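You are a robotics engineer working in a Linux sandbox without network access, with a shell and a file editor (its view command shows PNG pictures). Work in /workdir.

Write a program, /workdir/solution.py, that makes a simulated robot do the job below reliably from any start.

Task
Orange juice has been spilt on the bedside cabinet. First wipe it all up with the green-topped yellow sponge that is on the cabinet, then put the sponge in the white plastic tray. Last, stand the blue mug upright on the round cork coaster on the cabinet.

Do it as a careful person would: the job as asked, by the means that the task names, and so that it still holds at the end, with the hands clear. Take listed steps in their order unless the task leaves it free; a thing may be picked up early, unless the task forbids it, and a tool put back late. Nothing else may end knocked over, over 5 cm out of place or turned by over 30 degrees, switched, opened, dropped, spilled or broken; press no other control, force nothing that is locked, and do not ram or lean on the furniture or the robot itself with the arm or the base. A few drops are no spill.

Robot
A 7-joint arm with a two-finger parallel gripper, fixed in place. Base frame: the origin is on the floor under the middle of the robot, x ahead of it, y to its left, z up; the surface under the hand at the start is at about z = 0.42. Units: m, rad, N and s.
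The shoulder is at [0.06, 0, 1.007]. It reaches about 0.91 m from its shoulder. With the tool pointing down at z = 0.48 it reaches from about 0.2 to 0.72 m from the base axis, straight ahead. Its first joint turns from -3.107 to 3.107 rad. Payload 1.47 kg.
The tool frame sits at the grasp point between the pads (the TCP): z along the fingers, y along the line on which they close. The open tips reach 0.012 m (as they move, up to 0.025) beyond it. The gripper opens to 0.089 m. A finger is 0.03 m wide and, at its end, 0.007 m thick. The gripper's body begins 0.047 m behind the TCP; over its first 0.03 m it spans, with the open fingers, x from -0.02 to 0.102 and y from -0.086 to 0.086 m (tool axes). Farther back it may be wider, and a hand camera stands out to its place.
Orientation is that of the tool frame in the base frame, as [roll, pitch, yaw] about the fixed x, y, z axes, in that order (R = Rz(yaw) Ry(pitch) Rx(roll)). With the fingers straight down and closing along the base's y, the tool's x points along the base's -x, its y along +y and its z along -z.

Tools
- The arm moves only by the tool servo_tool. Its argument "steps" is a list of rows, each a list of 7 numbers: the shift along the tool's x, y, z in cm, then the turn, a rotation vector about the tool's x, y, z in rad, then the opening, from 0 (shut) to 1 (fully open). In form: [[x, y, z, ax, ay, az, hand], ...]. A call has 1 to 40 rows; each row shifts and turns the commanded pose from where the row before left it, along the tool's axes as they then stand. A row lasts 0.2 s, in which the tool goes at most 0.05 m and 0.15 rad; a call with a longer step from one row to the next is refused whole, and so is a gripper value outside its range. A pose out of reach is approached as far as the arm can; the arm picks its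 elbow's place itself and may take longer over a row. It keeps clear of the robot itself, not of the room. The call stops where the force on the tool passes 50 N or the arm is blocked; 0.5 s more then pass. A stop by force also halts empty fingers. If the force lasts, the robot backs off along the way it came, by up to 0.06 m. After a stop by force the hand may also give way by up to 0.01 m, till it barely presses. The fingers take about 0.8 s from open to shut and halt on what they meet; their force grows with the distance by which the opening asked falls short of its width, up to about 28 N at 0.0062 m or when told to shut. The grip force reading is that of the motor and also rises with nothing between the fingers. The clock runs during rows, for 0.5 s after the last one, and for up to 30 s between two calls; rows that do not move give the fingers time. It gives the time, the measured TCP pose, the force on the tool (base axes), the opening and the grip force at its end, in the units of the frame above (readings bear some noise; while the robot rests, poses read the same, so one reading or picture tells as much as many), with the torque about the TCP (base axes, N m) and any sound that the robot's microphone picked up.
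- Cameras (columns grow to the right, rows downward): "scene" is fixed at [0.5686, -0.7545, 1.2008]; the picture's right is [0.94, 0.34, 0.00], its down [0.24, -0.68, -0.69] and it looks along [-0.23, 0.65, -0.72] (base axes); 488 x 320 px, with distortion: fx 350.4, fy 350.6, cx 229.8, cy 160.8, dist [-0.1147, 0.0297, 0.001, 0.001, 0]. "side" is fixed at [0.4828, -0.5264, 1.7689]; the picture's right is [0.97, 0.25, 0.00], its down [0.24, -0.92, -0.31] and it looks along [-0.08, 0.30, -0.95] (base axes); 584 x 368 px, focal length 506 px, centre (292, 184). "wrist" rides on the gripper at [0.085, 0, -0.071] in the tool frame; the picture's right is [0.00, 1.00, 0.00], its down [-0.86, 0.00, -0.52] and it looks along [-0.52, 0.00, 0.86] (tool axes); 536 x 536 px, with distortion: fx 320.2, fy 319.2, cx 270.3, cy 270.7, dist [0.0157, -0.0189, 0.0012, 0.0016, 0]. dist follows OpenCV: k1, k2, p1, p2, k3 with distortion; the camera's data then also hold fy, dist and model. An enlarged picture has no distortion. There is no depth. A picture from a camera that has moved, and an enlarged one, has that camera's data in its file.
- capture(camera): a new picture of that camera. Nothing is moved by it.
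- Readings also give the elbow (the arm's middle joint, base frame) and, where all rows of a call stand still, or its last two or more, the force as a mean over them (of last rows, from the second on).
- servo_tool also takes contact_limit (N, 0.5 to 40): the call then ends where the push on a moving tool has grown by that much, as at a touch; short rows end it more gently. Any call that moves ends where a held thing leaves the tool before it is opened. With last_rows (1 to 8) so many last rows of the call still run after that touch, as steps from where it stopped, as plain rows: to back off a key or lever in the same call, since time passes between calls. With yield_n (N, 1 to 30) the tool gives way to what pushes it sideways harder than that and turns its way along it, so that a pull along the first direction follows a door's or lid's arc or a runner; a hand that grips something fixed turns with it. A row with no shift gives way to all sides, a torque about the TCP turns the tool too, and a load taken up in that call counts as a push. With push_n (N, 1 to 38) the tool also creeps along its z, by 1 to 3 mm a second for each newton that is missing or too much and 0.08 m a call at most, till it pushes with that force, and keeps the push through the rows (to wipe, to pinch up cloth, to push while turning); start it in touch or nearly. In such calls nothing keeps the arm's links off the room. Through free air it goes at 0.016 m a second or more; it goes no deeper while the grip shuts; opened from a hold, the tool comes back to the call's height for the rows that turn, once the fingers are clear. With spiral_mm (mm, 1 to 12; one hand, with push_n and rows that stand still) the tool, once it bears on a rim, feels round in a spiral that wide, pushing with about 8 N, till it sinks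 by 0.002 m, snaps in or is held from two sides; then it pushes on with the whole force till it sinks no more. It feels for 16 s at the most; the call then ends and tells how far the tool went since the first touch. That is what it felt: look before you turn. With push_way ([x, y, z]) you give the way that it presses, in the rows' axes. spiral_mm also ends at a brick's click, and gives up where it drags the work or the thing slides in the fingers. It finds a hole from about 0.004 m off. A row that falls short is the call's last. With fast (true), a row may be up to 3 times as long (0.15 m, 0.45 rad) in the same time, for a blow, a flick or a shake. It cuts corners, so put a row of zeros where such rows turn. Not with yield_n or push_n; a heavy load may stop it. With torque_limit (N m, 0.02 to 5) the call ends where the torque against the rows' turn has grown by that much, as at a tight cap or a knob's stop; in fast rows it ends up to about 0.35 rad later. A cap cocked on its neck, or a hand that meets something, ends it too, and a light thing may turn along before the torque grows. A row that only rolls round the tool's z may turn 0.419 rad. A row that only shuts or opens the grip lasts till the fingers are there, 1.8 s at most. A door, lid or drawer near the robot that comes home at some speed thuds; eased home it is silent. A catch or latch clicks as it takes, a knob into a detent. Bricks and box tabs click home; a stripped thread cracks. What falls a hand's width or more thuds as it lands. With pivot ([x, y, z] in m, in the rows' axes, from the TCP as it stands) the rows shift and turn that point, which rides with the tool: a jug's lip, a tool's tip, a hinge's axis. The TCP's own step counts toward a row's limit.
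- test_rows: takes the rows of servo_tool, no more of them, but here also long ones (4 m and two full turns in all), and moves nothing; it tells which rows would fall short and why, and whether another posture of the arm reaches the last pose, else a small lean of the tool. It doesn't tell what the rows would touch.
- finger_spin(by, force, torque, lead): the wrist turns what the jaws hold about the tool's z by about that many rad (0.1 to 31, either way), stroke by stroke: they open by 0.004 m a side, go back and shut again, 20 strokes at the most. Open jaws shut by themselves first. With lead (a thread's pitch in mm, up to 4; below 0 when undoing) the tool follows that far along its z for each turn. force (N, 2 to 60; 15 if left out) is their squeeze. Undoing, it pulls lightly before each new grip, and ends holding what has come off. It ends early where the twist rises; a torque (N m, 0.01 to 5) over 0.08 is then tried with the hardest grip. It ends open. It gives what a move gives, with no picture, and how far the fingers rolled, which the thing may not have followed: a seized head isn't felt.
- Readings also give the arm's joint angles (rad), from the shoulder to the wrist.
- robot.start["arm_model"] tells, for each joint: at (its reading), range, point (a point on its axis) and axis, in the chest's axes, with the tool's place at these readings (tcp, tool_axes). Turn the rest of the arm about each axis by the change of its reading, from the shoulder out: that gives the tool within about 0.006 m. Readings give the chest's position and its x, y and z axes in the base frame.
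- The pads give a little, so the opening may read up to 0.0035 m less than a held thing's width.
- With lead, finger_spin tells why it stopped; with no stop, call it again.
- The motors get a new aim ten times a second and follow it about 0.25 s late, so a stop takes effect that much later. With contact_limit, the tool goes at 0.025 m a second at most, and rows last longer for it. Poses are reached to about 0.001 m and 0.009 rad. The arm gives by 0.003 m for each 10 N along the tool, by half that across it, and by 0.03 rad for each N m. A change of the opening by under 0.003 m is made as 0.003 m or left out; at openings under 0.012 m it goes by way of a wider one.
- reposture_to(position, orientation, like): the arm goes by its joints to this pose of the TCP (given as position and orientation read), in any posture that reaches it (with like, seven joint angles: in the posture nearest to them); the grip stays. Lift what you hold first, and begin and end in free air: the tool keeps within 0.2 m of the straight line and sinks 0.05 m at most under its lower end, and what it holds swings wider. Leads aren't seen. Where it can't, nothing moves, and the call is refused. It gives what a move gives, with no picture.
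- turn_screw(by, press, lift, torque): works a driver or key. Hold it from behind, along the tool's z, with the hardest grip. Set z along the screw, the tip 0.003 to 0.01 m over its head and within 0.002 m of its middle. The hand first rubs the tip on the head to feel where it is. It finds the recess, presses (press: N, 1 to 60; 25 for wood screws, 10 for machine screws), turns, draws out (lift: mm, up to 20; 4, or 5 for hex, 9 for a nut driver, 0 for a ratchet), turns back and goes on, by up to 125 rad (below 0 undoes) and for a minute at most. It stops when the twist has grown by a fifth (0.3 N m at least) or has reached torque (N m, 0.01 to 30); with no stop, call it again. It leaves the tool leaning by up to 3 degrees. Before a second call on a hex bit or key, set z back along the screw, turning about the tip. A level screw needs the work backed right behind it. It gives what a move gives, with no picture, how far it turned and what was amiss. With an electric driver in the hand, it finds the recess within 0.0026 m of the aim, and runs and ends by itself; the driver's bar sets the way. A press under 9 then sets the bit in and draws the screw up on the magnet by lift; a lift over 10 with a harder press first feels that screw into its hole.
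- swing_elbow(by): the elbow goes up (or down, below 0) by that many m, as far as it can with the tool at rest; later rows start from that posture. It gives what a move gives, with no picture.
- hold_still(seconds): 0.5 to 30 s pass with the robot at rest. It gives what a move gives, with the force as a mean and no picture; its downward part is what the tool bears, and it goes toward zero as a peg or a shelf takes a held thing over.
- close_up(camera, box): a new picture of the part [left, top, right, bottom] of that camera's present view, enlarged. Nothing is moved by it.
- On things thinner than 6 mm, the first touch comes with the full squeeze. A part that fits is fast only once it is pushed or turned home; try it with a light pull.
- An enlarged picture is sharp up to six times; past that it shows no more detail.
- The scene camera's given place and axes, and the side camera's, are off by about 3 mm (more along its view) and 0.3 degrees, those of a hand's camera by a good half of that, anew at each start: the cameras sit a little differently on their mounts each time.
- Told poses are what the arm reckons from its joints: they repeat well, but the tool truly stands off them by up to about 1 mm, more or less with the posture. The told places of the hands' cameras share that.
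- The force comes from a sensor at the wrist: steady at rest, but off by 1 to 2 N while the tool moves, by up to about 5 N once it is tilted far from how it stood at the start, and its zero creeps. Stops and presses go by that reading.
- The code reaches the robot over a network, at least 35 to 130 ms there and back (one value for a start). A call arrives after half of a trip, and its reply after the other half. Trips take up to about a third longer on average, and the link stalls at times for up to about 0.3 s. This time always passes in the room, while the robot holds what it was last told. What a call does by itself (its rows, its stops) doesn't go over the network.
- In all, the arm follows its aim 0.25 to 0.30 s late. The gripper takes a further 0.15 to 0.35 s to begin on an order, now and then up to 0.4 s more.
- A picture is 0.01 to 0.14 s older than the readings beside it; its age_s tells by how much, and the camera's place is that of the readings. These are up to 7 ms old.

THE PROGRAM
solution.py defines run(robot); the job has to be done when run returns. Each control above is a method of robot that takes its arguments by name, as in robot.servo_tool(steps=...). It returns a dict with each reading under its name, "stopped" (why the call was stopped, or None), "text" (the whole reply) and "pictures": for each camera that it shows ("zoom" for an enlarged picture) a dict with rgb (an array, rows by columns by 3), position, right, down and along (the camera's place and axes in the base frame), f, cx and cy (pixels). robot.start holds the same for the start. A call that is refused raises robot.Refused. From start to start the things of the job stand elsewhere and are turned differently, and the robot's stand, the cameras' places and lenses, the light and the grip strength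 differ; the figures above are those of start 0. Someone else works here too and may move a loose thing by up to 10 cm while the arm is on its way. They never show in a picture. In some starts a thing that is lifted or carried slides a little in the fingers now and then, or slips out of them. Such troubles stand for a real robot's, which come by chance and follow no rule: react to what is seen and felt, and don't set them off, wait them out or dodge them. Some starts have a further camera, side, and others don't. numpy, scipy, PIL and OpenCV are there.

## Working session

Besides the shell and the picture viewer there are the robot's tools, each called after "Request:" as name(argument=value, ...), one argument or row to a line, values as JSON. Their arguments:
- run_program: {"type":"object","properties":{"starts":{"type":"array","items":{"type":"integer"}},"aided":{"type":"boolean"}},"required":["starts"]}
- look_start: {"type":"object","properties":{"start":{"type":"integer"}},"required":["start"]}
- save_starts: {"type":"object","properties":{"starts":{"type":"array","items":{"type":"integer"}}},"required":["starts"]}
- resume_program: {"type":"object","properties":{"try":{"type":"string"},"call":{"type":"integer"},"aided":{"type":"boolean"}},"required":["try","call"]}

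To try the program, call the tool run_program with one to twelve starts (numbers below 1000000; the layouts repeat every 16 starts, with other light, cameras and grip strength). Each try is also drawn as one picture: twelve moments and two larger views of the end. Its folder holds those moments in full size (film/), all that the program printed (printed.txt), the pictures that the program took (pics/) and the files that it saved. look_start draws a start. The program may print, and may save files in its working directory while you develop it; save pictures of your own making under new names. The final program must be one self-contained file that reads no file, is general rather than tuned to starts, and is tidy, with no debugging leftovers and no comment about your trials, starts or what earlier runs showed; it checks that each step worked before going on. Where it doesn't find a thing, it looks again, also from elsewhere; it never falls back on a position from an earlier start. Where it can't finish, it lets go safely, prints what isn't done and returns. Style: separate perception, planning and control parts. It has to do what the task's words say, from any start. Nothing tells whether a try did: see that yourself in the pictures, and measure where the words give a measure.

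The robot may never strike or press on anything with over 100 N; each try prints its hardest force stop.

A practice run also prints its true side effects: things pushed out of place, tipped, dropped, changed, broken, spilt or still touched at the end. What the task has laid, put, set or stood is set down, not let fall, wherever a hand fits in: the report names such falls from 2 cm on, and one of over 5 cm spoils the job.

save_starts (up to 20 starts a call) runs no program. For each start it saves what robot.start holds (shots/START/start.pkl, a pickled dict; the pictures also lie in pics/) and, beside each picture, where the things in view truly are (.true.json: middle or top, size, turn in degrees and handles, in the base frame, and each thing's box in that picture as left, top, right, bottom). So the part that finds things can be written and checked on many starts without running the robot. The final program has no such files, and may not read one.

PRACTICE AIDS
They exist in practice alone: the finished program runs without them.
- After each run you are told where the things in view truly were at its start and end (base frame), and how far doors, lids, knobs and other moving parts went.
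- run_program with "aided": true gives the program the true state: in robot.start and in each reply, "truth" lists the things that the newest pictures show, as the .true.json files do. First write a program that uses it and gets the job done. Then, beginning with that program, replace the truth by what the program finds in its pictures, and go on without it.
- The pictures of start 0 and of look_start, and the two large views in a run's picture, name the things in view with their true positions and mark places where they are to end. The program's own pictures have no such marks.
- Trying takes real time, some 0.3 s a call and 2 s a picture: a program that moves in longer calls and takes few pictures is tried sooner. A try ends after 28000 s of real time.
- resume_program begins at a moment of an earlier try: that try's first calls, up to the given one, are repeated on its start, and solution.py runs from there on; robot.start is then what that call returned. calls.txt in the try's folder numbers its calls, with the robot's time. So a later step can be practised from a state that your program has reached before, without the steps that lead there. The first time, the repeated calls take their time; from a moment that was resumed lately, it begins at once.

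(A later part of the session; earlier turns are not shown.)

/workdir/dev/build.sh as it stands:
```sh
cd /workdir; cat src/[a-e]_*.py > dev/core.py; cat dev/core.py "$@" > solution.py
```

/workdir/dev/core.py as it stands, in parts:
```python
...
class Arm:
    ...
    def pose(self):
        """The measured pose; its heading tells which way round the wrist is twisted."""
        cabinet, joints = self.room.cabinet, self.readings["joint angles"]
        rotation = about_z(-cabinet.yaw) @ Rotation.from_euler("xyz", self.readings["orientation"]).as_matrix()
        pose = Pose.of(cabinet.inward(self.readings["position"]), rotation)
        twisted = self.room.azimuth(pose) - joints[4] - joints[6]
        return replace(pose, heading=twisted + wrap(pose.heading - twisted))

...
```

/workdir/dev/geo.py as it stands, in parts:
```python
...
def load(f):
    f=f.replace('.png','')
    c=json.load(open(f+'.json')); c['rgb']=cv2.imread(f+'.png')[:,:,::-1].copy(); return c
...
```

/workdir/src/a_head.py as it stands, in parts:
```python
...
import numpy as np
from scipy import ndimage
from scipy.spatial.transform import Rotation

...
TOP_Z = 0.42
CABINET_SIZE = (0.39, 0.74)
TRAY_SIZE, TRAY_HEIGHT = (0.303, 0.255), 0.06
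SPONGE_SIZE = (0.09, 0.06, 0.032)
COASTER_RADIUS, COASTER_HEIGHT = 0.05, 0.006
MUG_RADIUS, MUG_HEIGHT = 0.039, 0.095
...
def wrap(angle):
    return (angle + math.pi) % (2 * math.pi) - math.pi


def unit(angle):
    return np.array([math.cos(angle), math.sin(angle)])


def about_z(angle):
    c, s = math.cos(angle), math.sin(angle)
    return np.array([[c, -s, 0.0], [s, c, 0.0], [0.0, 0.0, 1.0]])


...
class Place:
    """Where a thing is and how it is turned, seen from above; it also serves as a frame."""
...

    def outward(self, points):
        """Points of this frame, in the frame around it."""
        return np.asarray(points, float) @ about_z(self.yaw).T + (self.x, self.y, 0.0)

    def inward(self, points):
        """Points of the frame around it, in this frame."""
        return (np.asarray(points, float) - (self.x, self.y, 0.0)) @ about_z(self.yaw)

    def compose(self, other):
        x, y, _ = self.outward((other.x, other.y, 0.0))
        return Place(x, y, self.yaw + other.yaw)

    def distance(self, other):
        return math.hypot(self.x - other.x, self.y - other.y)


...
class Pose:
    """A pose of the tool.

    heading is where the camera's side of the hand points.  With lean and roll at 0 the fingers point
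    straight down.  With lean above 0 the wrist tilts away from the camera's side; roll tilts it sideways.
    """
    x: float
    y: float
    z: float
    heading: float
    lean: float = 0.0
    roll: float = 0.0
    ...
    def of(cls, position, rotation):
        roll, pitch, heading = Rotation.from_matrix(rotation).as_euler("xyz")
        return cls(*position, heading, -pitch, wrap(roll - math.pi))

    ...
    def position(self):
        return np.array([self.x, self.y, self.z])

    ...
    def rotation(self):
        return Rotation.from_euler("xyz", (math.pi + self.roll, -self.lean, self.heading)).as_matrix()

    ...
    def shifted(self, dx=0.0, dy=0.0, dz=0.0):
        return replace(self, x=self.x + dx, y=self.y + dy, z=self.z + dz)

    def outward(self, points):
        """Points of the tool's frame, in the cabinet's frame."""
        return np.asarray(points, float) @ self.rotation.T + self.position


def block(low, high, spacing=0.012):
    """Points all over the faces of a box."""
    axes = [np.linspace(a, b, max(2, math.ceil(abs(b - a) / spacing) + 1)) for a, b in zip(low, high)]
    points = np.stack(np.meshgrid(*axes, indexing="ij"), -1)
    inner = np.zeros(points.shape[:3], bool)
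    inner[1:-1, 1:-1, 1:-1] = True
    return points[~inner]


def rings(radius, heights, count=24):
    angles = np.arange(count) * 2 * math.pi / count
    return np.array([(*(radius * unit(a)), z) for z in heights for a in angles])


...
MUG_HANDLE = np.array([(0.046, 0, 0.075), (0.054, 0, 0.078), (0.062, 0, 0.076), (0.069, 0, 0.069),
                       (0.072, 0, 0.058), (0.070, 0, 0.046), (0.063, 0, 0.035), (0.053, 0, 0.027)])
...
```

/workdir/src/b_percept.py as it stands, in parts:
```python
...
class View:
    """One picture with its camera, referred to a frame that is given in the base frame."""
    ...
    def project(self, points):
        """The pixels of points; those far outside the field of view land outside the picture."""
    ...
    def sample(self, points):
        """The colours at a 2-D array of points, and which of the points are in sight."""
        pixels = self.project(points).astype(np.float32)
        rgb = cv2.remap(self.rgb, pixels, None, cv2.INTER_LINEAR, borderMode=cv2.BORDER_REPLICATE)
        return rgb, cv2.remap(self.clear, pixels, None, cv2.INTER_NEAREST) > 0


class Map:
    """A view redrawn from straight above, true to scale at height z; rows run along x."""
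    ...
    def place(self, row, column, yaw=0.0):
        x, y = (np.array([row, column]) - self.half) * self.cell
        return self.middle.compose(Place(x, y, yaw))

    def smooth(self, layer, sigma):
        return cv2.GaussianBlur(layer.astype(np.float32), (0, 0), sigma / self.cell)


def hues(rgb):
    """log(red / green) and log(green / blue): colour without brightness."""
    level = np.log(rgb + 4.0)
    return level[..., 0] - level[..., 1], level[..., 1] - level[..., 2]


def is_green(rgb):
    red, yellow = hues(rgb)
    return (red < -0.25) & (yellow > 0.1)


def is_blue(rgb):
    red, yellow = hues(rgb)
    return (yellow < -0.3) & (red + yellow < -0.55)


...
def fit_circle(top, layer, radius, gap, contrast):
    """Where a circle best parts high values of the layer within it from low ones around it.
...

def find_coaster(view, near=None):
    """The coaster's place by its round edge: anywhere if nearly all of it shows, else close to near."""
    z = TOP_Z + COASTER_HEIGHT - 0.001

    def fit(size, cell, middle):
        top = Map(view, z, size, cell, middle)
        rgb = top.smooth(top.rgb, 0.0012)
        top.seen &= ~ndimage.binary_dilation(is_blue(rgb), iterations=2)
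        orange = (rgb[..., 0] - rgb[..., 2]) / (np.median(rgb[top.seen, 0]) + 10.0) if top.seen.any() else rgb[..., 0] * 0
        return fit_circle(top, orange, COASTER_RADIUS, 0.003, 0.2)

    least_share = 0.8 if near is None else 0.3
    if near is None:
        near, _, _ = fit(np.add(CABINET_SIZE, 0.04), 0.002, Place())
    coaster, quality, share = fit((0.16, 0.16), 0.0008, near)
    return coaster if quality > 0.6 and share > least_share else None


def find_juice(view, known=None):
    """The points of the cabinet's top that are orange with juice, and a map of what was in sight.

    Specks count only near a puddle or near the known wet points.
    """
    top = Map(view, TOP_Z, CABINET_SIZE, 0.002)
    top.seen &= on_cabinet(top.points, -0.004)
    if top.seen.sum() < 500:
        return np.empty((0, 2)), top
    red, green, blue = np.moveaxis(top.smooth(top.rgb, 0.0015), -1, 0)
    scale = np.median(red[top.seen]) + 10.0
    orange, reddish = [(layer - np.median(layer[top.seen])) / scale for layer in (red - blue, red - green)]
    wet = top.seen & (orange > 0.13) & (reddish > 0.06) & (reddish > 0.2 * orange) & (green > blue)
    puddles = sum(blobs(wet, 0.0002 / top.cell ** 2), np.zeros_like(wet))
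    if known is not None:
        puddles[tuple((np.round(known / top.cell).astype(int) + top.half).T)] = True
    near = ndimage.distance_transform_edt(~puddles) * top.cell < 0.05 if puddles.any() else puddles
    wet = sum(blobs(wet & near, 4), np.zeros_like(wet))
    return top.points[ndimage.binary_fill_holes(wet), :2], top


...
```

View /workdir/dev/o.png

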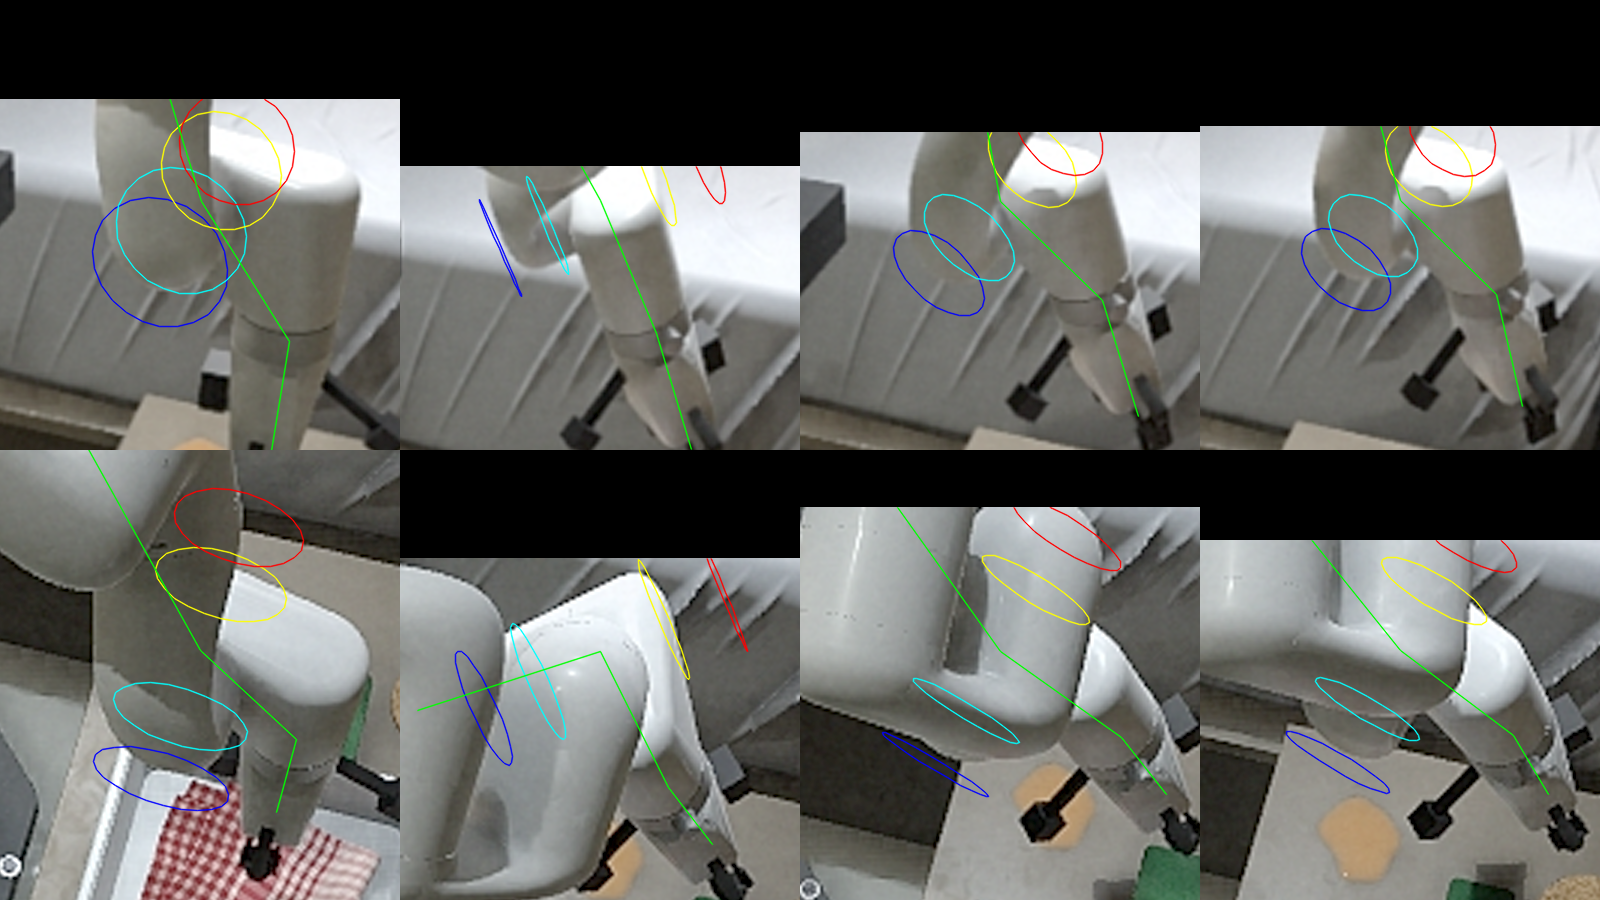

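```bash
cd /workdir && cp -r src dev/src_v1 && python - <<'E'
p='/workdir/src/a_head.py'; s=open(p).read()
old=s[s.index('    def outward(self, points):\n        """Points of the tool'):s.index('def block(')]
new='''    def outward(self, points):
        """Points of the tool's frame, in the frame around it."""
        return np.asarray(points, float) @ self.rotation.T + self.position

    def inward(self, points):
        """Points of the frame around it, in the tool's frame."""
        return (np.asarray(points, float) - self.position) @ self.rotation

    def on(self, place, floor):
        """Where this hold on a thing puts the tool when the thing stands at the place, on a floor of that height."""
        x, y, z = place.outward(self.position)
        return replace(self, x=x, y=y, z=z + floor, heading=self.heading + place.yaw)


'''
s=s.replace(old,new)
s=s.replace('''    """A pose of the tool.

''','''    """A pose of the tool in the cabinet's frame or, as a hold, in the frame of the thing that it holds.

''')
s=s.replace("from scipy import ndimage\n","from scipy import ndimage, optimize\n")
s=s.replace("TRAY_SIZE, TRAY_HEIGHT = (0.303, 0.255), 0.06","TRAY_SIZE, TRAY_HEIGHT, TRAY_WALL, TRAY_FLOOR = (0.303, 0.255), 0.06, 0.028, 0.008")
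open(p,'w').write(s.rstrip('\n')+'\n\n\n')

p='/workdir/src/b_percept.py'; s=open(p).read()
old=s[s.index('def find_coaster('):s.index('def find_juice(')]
new='''def holds_sponge(view, pose, hold):
    """Whether the sponge shows between the fingers and ahead of them."""
    ahead, aside = np.meshgrid(np.linspace(-0.01, 0.02, 7), np.linspace(-0.012, 0.012, 5))
    face = np.stack([ahead * math.cos(hold.heading), aside, np.full_like(ahead, SPONGE_SIZE[2] - 0.003)], -1)
    rgb, _ = view.sample(pose.outward(hold.inward(face)))
    return (is_green(rgb) | is_yellow(rgb)).mean() > 0.6


def find_coaster(view, least_share=0.7):
    """The coaster's place by its round edge, of which at least that share has to be in sight."""
    coaster = Place()
    for size, cell in ((np.add(CABINET_SIZE, 0.04), 0.002), ((0.125, 0.125), 0.0008)):
        top = Map(view, TOP_Z + COASTER_HEIGHT - 0.001, size, cell, coaster)
        rgb = top.smooth(top.rgb, 0.0012)
        top.seen &= ~ndimage.binary_dilation(is_blue(rgb), iterations=round(0.002 / cell))
        if not top.seen.any():
            return None
        orange = (rgb[..., 0] - rgb[..., 2]) / (np.median(rgb[top.seen, 0]) + 10.0)
        coaster, quality, share = fit_circle(top, orange, COASTER_RADIUS, 0.003, 0.2)
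    return coaster if quality > 0.6 and share > least_share else None


'''
s=s.replace(old,new)
s=s.replace('''def is_blue(rgb):''','''def is_yellow(rgb):
    red, yellow = hues(rgb)
    return (red < 0.25) & (yellow > 0.7)


def is_blue(rgb):''')
s=s.rstrip('\n')+'''


def measure_hold(view, pose, hold):
    """How the mug now sits between the fingers, by fitting its outline to the blue; None if it is not there."""
    shrink = 2
    red, yellow = hues(cv2.GaussianBlur(view.rgb, (0, 0), 1.0)[::shrink, ::shrink])
    blueness = np.clip(-(red + yellow) / 0.2 - 1.0, 0, 1)
    side, mouth = rings(MUG_RADIUS, (0.002, MUG_HEIGHT), 36), rings(MUG_RADIUS - 0.001, (MUG_HEIGHT,), 36)

    def changed(change):
        dx, dy = 0.01 * change[0] * unit(hold.heading + 0.1 * change[3])
        return replace(hold.shifted(dx, dy, 0.01 * change[1]), lean=hold.lean + 0.1 * change[2], heading=hold.heading + 0.1 * change[3])

    def drawn(change):
        def pixels(points):
            return np.round(view.project(pose.outward(changed(change).inward(points))) * 16 / shrink).astype(np.int32)

        mask = np.zeros(blueness.shape, np.uint8)
        for first, second in zip(MUG_HANDLE, MUG_HANDLE[1:]):
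            piece = [end + corner for end in (first, second) for corner in itertools.product((-0.004, 0.004), (-0.007, 0.007), (-0.004, 0.004))]
            cv2.fillConvexPoly(mask, cv2.convexHull(pixels(piece)), 1, shift=4)
        cv2.fillConvexPoly(mask, cv2.convexHull(pixels(side)), 1, shift=4)
        cv2.fillConvexPoly(mask, cv2.convexHull(pixels(mouth)), 0, shift=4)
        return mask > 0

    def misfit(change):
        return -(blueness[drawn(change)] - 0.5).sum() + 3.0 * np.square(change).sum()

    best = min((np.array([0.0, drop, 0.0, 0.0]) for drop in (0.0, 0.8, 1.6, 2.4)), key=misfit)
    for step in (0.6, 0.25):
        simplex = best + np.vstack([np.zeros(4), step * np.eye(4)])
        best = optimize.minimize(misfit, best, method="Nelder-Mead", options=dict(initial_simplex=simplex, xatol=0.03, fatol=2.0)).x
    mask = drawn(best)
    return changed(best) if mask.sum() > 0.05 * mask.size and blueness[mask].mean() > 0.75 else None


'''
open(p,'w').write(s)
E
sh dev/build.sh; cat > dev/t4.py <<'E'
import sys,time,glob; sys.path.insert(0,'dev')
from geo import *; from core import *
D=np.degrees
def poseof(st,cab):
    return Pose.of(cab.inward(st['position']),about_z(-cab.yaw)@Rotation.from_euler('xyz',st['orientation']).as_matrix())
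for f in sorted(glob.glob('runs/01[01]_start*/looks.pkl')):
    L=pickle.load(open(f,'rb')); hold=None
    for n,who,p,t,st,c in L:
        if st['grasp_force']<20 or 'wrist' not in p: continue
        cab=Place(*c); v=View(p['wrist'],cab); pose=poseof(st,cab); m=[x for x in t if x['name']=='mug'][0]
        if hold is None: hold=Pose(0,0,0.07,wrap(pose.heading+cab.yaw-np.radians(m['yaw'])),pose.lean)
        t0=time.time(); h=measure_hold(v,pose,hold)
        co=find_coaster(v,0.3); tc=[x for x in t if x['name']=='coaster']
        ce=None if co is None or not tc else ((co.xy-cab.inward(tc[0].get('centre') or tc[0]['top'])[:2])*1000).round(1)
        if h is None: print(f,n,None); continue
        cen=pose.outward(h.inward([0.019,0,0.0475]))
        print(f[5:16],n,'ahead %.1f z %.1f tilt %.1f dh %.1f'%(1000*(h.position[:2]@unit(h.heading)),1000*h.z,D(h.lean-pose.lean),D(h.heading-hold.heading)),'true tilt',m['tilt'],'err',((cen-cab.inward(m['centre']))*1000).round(1),'co',ce,'%.1fs'%(time.time()-t0))
E
python dev/t4.py
```

```text
010_start0/ 37 ahead 1.5 z 70.1 tilt 2.1 dh -0.2 true tilt 0 err [-0.7  0.3 -0.4] co None 0.2s
010_start0/ 41 ahead -1.8 z 85.8 tilt 7.1 dh 1.6 true tilt 5 err [-0.4  1.1 -0.4] co [-3.  3.] 0.2s
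010_start0/ 44 ahead 3.5 z 93.1 tilt 5.6 dh 1.3 true tilt 5 err [ 4.  -2.2 -7.2] co [-3.   1.8] 0.2s
011_start1/ 35 ahead -1.7 z 69.0 tilt 0.9 dh 5.3 true tilt 0 err [-2.7  0.1  0.3] co None 0.2s
011_start1/ 37 ahead -1.6 z 69.1 tilt 1.2 dh 5.1 true tilt 0 err [-2.7 -0.5  0.8] co None 0.2s
011_start1/ 39 ahead -4.5 z 71.2 tilt 4.8 dh 13.1 true tilt 2 err [0.1 2.4 1.8] co [ 1.6 -0.2] 0.2s
011_start1/ 43 ahead -4.3 z 71.4 tilt 3.7 dh 13.7 true tilt 2 err [0.6 2.7 2. ] co [-1.2 -1. ] 0.2s
011_start2/ 34 ahead 1.5 z 72.4 tilt 0.6 dh 2.4 true tilt 0 err [-0.5 -1.  -1.6] co None 0.2s
011_start2/ 36 ahead 1.8 z 72.2 tilt 0.9 dh 0.6 true tilt 0 err [-0.1  0.3 -1.3] co None 0.2s
011_start2/ 38 ahead -1.2 z 70.0 tilt 1.6 dh 3.0 true tilt 0 err [-1.7  2.7  1.1] co [-1.2  3. ] 0.2s
011_start2/ 42 ahead 0.1 z 70.2 tilt 1.8 dh 2.2 true tilt 0 err [-0.2  1.8  0.4] co [-3.2  3. ] 0.1s
runs/011_start3/looks.pkl 34 None
runs/011_start3/looks.pkl 36 None
runs/011_start3/looks.pkl 38 None
runs/011_start3/looks.pkl 42 None
011_start5/ 34 ahead 1.2 z 69.6 tilt 1.4 dh -0.8 true tilt 0 err [-3.2  0.6 -0.5] co None 0.2s
011_start5/ 36 ahead 0.8 z 70.0 tilt 0.9 dh -0.8 true tilt 0 err [-2.1  0.5 -0.6] co None 0.2s
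011_start5/ 38 ahead 3.4 z 71.1 tilt 0.4 dh -0.9 true tilt 0 err [-3.4 -1.8 -1.6] co [-1.2  1.6] 0.2s
011_start5/ 42 ahead 7.2 z 71.6 tilt 3.4 dh -0.1 true tilt 0 err [-8.3 -5.8 -2.6] co None 0.2s
011_start6/ 36 ahead 0.6 z 70.6 tilt 0.7 dh 0.7 true tilt 0 err [-2.6  1.  -0.4] co None 0.1s
011_start6/ 38 ahead 0.8 z 70.4 tilt 1.6 dh 0.0 true tilt 0 err [-2.1  1.5  0.1] co None 0.1s
011_start6/ 40 ahead 1.9 z 81.8 tilt 3.5 dh 3.0 true tilt 3 err [-0.4  4.  -0.9] co [0.1 0.7] 0.1s
011_start6/ 44 ahead 2.2 z 87.0 tilt 3.8 dh 1.5 true tilt 3 err [ 1.   5.1 -2.3] co [ 0.9 -0.1] 0.1s
```

```bash
cd /workdir && cat > dev/t5.py <<'E'
import sys,time,glob; sys.path.insert(0,'dev')
from geo import *; from core import *
def poseof(st,cab):
    return Pose.of(cab.inward(st['position']),about_z(-cab.yaw)@Rotation.from_euler('xyz',st['orientation']).as_matrix())
tiles=[]
for r,ns in (('010_start0',(37,44)),('011_start1',(35,39)),('011_start3',(34,42)),('011_start5',(38,42))):
    L=pickle.load(open(f'runs/{r}/looks.pkl','rb')); hold=None
    for n,who,p,t,st,c in L:
        if n not in ns: continue
        cab=Place(*c); v=View(p['wrist'],cab); pose=poseof(st,cab); m=[x for x in t if x['name']=='mug'][0]
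        if hold is None: hold=Pose(0,0,0.07,wrap(pose.heading+cab.yaw-np.radians(m['yaw'])),pose.lean)
        h=measure_hold(v,pose,hold) or hold
        im=(255*(v.rgb/255)**0.7).astype(np.uint8)[:,:,::-1].copy()
        for P in (rings(MUG_RADIUS,(0.002,),48),rings(MUG_RADIUS,(MUG_HEIGHT,),48),MUG_HANDLE):
            for u in v.project(pose.outward(h.inward(P))): cv2.circle(im,(int(u[0]),int(u[1])),2,(0,0,255),-1)
        tiles.append(cv2.resize(im,(400,400),interpolation=cv2.INTER_AREA))
cv2.imwrite('dev/o.png',np.vstack([np.hstack(tiles[i:i+4]) for i in (0,4)]))
E
python dev/t5.py
```

```text
(no output)
```

View /workdir/dev/o.png

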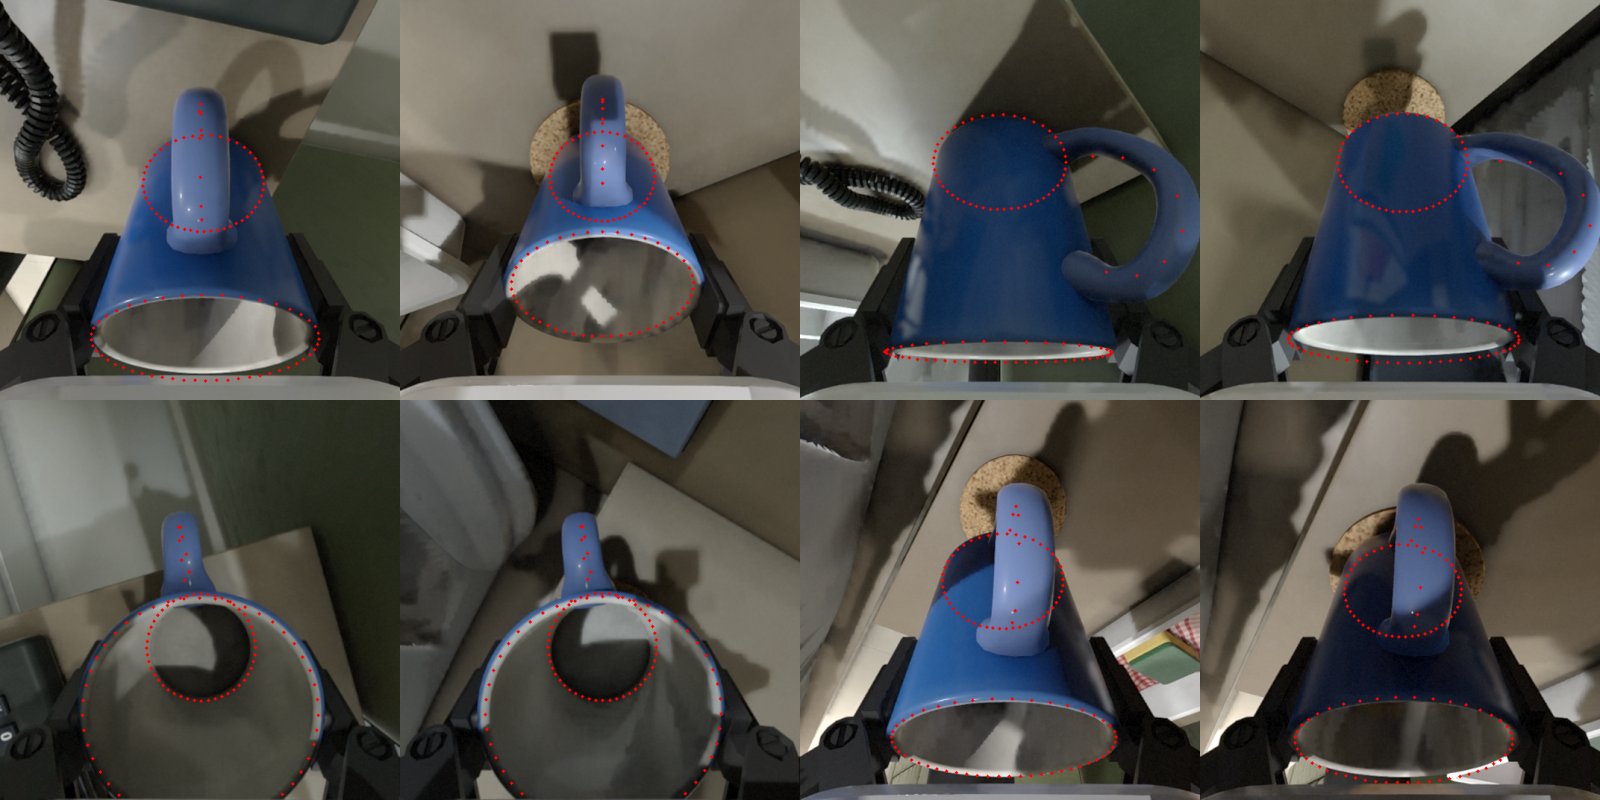

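```bash
cd /workdir && python - <<'E'
p='/workdir/src/b_percept.py'; s=open(p).read()
s=s[:s.index('def measure_hold(')]+'''def measure_hold(view, pose, hold):
    """How the mug now sits between the fingers, by the edge of its lip; None if the lip is not there.

    The mug may have slid in the plane of the pads and tilted about the line on which they close.
    """
    level = np.log(view.rgb + 8.0)
    whiteness = 2 * level[..., 0] - level[..., 2]
    lip = hold.inward(rings(MUG_RADIUS - 0.0008, (MUG_HEIGHT - 0.001,), 48))

    def fits(slides, gap):
        ahead, drop, tilt = slides.T[..., None]
        x = np.cos(tilt) * lip[:, 0] + np.sin(tilt) * lip[:, 2] + ahead
        z = np.cos(tilt) * lip[:, 2] - np.sin(tilt) * lip[:, 0] + drop
        pixels = view.project(pose.outward(np.stack([x, lip[:, 1] + 0 * x, z], -1)))
        tangent = np.roll(pixels, 1, 1) - np.roll(pixels, -1, 1)
        normal = tangent[..., ::-1] * (1, -1) / np.linalg.norm(tangent, axis=-1, keepdims=True)
        normal *= np.sign(((pixels - pixels.mean(1, keepdims=True)) * normal).sum((1, 2), keepdims=True))
        layer = cv2.GaussianBlur(whiteness, (0, 0), gap / 2)
        inner, outer = (cv2.remap(layer, (pixels + side * gap * normal).astype(np.float32), None, cv2.INTER_LINEAR,
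                                  borderMode=cv2.BORDER_REPLICATE) for side in (-1, 1))
        return np.tanh(np.maximum(inner - outer, 0) / 0.8).mean(1)

    slides = np.array(list(itertools.product(np.arange(-0.02, 0.021, 0.0015), np.arange(-0.008, 0.04, 0.0015), np.arange(-0.3, 0.31, 0.03))))
    best = slides[np.argmax(fits(slides, 5.0))]
    slides = best + np.array(list(itertools.product(np.linspace(-1, 1, 13), repeat=3))) * (0.003, 0.003, 0.05)
    quality = fits(slides, 3.0)
    if quality.max() < 0.3:
        return None
    ahead, drop, tilt = slides[np.argmax(quality)]
    rotation = hold.rotation @ Rotation.from_rotvec((0.0, -tilt, 0.0)).as_matrix()
    measure_hold.q = quality.max()
    return Pose.of(hold.position - rotation @ (ahead, 0.0, drop), rotation)


'''
open(p,'w').write(s)
E
sed -i "s/'co',ce,/'co',ce,'q %.2f'%measure_hold.q,/" dev/t4.py; sh dev/build.sh; python dev/t4.py; python dev/t5.py
```

```text
010_start0/ 37 ahead 1.2 z 70.8 tilt 0.5 dh 0.0 true tilt 0 err [ 0.3  0.4 -0.6] co None q 0.85 0.3s
010_start0/ 41 ahead -3.8 z 86.2 tilt 3.3 dh 0.0 true tilt 5 err [-4.7  3.   0.3] co [-3.  3.] q 0.58 0.2s
010_start0/ 44 ahead -3.5 z 87.2 tilt 3.1 dh 0.0 true tilt 5 err [-4.3  2.1 -1.2] co [-3.   1.8] q 0.59 0.2s
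011_start1/ 35 ahead -0.6 z 71.0 tilt -8.6 dh 0.0 true tilt 0 err [ 0.7 -1.8  1. ] co None q 0.87 0.2s
011_start1/ 37 ahead -1.7 z 71.0 tilt -8.5 dh 0.0 true tilt 0 err [ 1.6 -3.4  1.8] co None q 0.88 0.2s
011_start1/ 39 ahead -8.7 z 79.1 tilt -16.9 dh -0.0 true tilt 2 err [-11.5 -11.2   2.9] co [ 1.6 -0.2] q 0.95 0.2s
011_start1/ 43 ahead -8.8 z 78.3 tilt -15.7 dh 0.0 true tilt 2 err [-10.5 -10.4   3.4] co [-1.2 -1. ] q 0.89 0.2s
011_start2/ 34 ahead -0.3 z 71.1 tilt 0.5 dh 0.0 true tilt 0 err [ 1.7 -2.2 -0.3] co None q 0.84 0.2s
011_start2/ 36 ahead -0.3 z 71.1 tilt -0.1 dh 0.0 true tilt 0 err [ 2.  -1.4 -0. ] co None q 0.88 0.2s
011_start2/ 38 ahead -0.4 z 70.6 tilt 1.1 dh 0.0 true tilt 0 err [-1.9  2.1  0.7] co [-1.2  3. ] q 0.56 0.2s
011_start2/ 42 ahead 0.2 z 71.0 tilt 0.4 dh 0.0 true tilt 0 err [-1.3  1.6 -0.1] co [-3.2  3. ] q 0.54 0.2s
011_start3/ 34 ahead -2.2 z 66.7 tilt -2.0 dh 0.0 true tilt 0 err [-0.9 -1.9  3.9] co None q 0.65 0.2s
011_start3/ 36 ahead -2.8 z 66.5 tilt -4.2 dh 0.0 true tilt 0 err [-1.  -3.2  5.6] co None q 0.67 0.2s
011_start3/ 38 ahead -3.3 z 67.5 tilt -5.0 dh 0.0 true tilt 0 err [3.6 1.3 5.1] co None q 0.55 0.2s
011_start3/ 42 ahead -3.0 z 67.0 tilt -4.8 dh 0.0 true tilt 0 err [3.5 2.  4.9] co None q 0.58 0.2s
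011_start5/ 34 ahead 0.9 z 69.3 tilt 0.5 dh 0.0 true tilt 0 err [-2.5  0.3  0.1] co None q 0.90 0.2s
011_start5/ 36 ahead 0.3 z 68.9 tilt 0.6 dh 0.0 true tilt 0 err [-1.5  0.2  0.6] co None q 0.90 0.2s
011_start5/ 38 ahead -0.8 z 68.6 tilt 0.4 dh 0.0 true tilt 0 err [0.2 0.3 0.8] co [-1.2  1.6] q 0.68 0.2s
011_start5/ 42 ahead 0.3 z 68.9 tilt 0.4 dh 0.0 true tilt 0 err [-1.6 -1.2  0.5] co None q 0.68 0.2s
011_start6/ 36 ahead 0.5 z 69.9 tilt 0.3 dh 0.0 true tilt 0 err [-2.2  0.8  0.4] co None q 0.92 0.2s
011_start6/ 38 ahead -0.1 z 69.5 tilt 0.9 dh 0.0 true tilt 0 err [-1.3  0.7  1.1] co None q 0.92 0.2s
011_start6/ 40 ahead 0.3 z 79.5 tilt 3.8 dh 0.0 true tilt 3 err [-1.1  1.7  1.2] co [0.1 0.7] q 0.84 0.3s
011_start6/ 44 ahead -0.1 z 84.1 tilt 3.9 dh 0.0 true tilt 3 err [-0.2  2.5  0.4] co [ 0.9 -0.1] q 0.81 0.2s
```

View /workdir/dev/o.png

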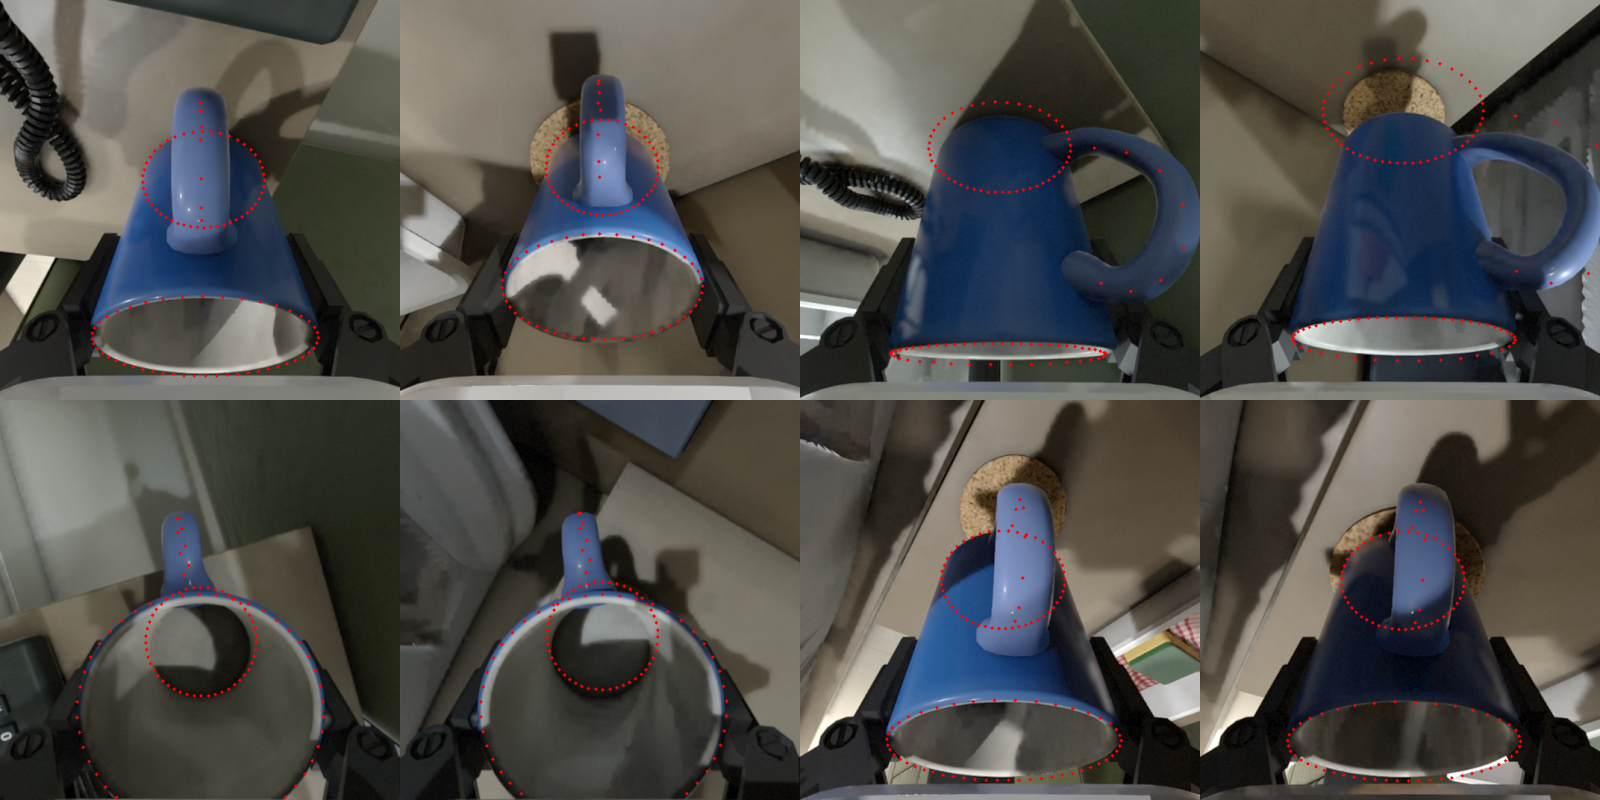

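```bash
cd /workdir && python - <<'E'
p='/workdir/src/b_percept.py'; s=open(p).read()
s=s[:s.index('def measure_hold(')]+'''def measure_hold(view, pose, hold):
    """How the mug now sits between the fingers, by the edges of its lip and foot; None if they are not there.

    The mug may have slid in the plane of the pads and tilted about the line on which they close.
    """
    level = np.log(view.rgb + 8.0)
    whiteness = 2 * level[..., 0] - level[..., 2]
    lip = hold.inward(rings(MUG_RADIUS - 0.0008, (MUG_HEIGHT - 0.001,), 48))
    foot = hold.inward([(*(MUG_RADIUS * unit(hold.heading - angle)), 0.003) for angle in np.linspace(-1.1, 1.1, 20)])

    def fits(slides, gap):
        ahead, drop, tilt = slides.T[..., None]
        layer, contrasts = cv2.GaussianBlur(whiteness, (0, 0), gap / 2), []
        for edge in (lip, foot):
            x = np.cos(tilt) * edge[:, 0] + np.sin(tilt) * edge[:, 2] + ahead
            z = np.cos(tilt) * edge[:, 2] - np.sin(tilt) * edge[:, 0] + drop
            pixels = view.project(pose.outward(np.stack([x, np.broadcast_to(edge[:, 1], x.shape), z], -1)))
            tangent = np.gradient(pixels, axis=1)
            normal = tangent[..., ::-1] * (1, -1) / np.linalg.norm(tangent, axis=-1, keepdims=True)
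            light, dark = (cv2.remap(layer, (pixels + side * gap * normal).astype(np.float32), None, cv2.INTER_LINEAR,
                                     borderMode=cv2.BORDER_REPLICATE) for side in (1, -1))
            contrasts.append(np.tanh(np.maximum(light - dark, 0) / 0.8))
        return np.hstack(contrasts).mean(1) - 2.0 * slides[:, 2] ** 2

    slides = np.array(list(itertools.product(np.arange(-0.02, 0.021, 0.0015), np.arange(-0.008, 0.04, 0.0015), np.arange(-0.27, 0.28, 0.03))))
    best = slides[np.argmax(fits(slides, 5.0))]
    slides = best + np.array(list(itertools.product(np.linspace(-1, 1, 13), repeat=3))) * (0.003, 0.003, 0.05)
    quality = fits(slides, 3.0)
    if quality.max() < 0.3:
        return None
    ahead, drop, tilt = slides[np.argmax(quality)]
    rotation = hold.rotation @ Rotation.from_rotvec((0.0, -tilt, 0.0)).as_matrix()
    measure_hold.q = quality.max()
    return Pose.of(hold.position - rotation @ (ahead, 0.0, drop), rotation)


'''
open(p,'w').write(s)
E
sh dev/build.sh; python dev/t4.py
```

```text
010_start0/ 37 ahead 1.2 z 70.8 tilt 0.5 dh 0.0 true tilt 0 err [ 0.3  0.4 -0.6] co None q 0.75 0.3s
010_start0/ 41 ahead -2.4 z 86.3 tilt 5.5 dh 0.0 true tilt 5 err [-2.1  1.5 -0.5] co [-3.  3.] q 0.52 0.2s
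010_start0/ 44 ahead -2.4 z 86.3 tilt 5.8 dh 0.0 true tilt 5 err [-1.7  0.6 -1.1] co [-3.   1.8] q 0.47 0.2s
011_start1/ 35 ahead -1.0 z 68.8 tilt 0.0 dh -0.0 true tilt 0 err [-1.2  0.3  0.7] co None q 0.76 0.2s
011_start1/ 37 ahead 0.1 z 68.9 tilt 0.1 dh -0.0 true tilt 0 err [-1.9  0.3  1.3] co None q 0.80 0.2s
011_start1/ 39 ahead -2.3 z 72.4 tilt 2.7 dh 0.0 true tilt 2 err [ 0.5 -1.   0.9] co [ 1.6 -0.2] q 0.90 0.2s
011_start1/ 43 ahead -2.9 z 72.2 tilt 2.0 dh 0.0 true tilt 2 err [ 0.3 -1.3  1.6] co [-1.2 -1. ] q 0.84 0.2s
011_start2/ 34 ahead 0.2 z 71.0 tilt 0.5 dh 0.0 true tilt 0 err [ 1.3 -1.9 -0.2] co None q 0.77 0.2s
011_start2/ 36 ahead -0.3 z 71.1 tilt 0.4 dh 0.0 true tilt 0 err [ 1.8 -1.2 -0.1] co None q 0.87 0.2s
011_start2/ 38 ahead -0.4 z 70.6 tilt 1.1 dh 0.0 true tilt 0 err [-1.9  2.1  0.7] co [-1.2  3. ] q 0.59 0.2s
011_start2/ 42 ahead -0.3 z 71.1 tilt 0.4 dh 0.0 true tilt 0 err [-1.8  1.7 -0.2] co [-3.2  3. ] q 0.57 0.2s
011_start3/ 34 ahead 0.4 z 66.7 tilt 4.7 dh 0.0 true tilt 0 err [0.5 2.8 1.7] co None q 0.60 0.2s
011_start3/ 36 ahead 0.4 z 66.7 tilt 4.5 dh 0.0 true tilt 0 err [0.8 2.6 2.5] co None q 0.61 0.2s
011_start3/ 38 ahead 0.5 z 67.4 tilt 4.4 dh 0.0 true tilt 0 err [-2.5 -2.2  1.9] co None q 0.51 0.2s
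011_start3/ 42 ahead -2.5 z 67.1 tilt -2.9 dh 0.0 true tilt 0 err [2.5 1.4 4. ] co None q 0.52 0.2s
011_start5/ 34 ahead 0.9 z 69.3 tilt 0.5 dh 0.0 true tilt 0 err [-2.5  0.3  0.1] co None q 0.76 0.2s
011_start5/ 36 ahead 0.3 z 68.9 tilt 0.6 dh 0.0 true tilt 0 err [-1.5  0.2  0.6] co None q 0.79 0.2s
011_start5/ 38 ahead 0.8 z 68.8 tilt 0.9 dh 0.0 true tilt 0 err [-1.3 -0.7  0.5] co [-1.2  1.6] q 0.65 0.2s
011_start5/ 42 ahead 0.3 z 68.9 tilt 0.4 dh 0.0 true tilt 0 err [-1.6 -1.2  0.5] co None q 0.53 0.2s
011_start6/ 36 ahead 0.5 z 69.9 tilt 0.5 dh 0.0 true tilt 0 err [-2.3  0.9  0.3] co None q 0.84 0.2s
011_start6/ 38 ahead -0.1 z 69.5 tilt 0.9 dh 0.0 true tilt 0 err [-1.3  0.7  1.1] co None q 0.90 0.2s
011_start6/ 40 ahead 0.2 z 79.5 tilt 4.0 dh 0.0 true tilt 3 err [-1.   1.7  1.2] co [0.1 0.7] q 0.81 0.2s
011_start6/ 44 ahead -0.2 z 84.1 tilt 4.1 dh 0.0 true tilt 3 err [-0.1  2.5  0.4] co [ 0.9 -0.1] q 0.78 0.2s
```

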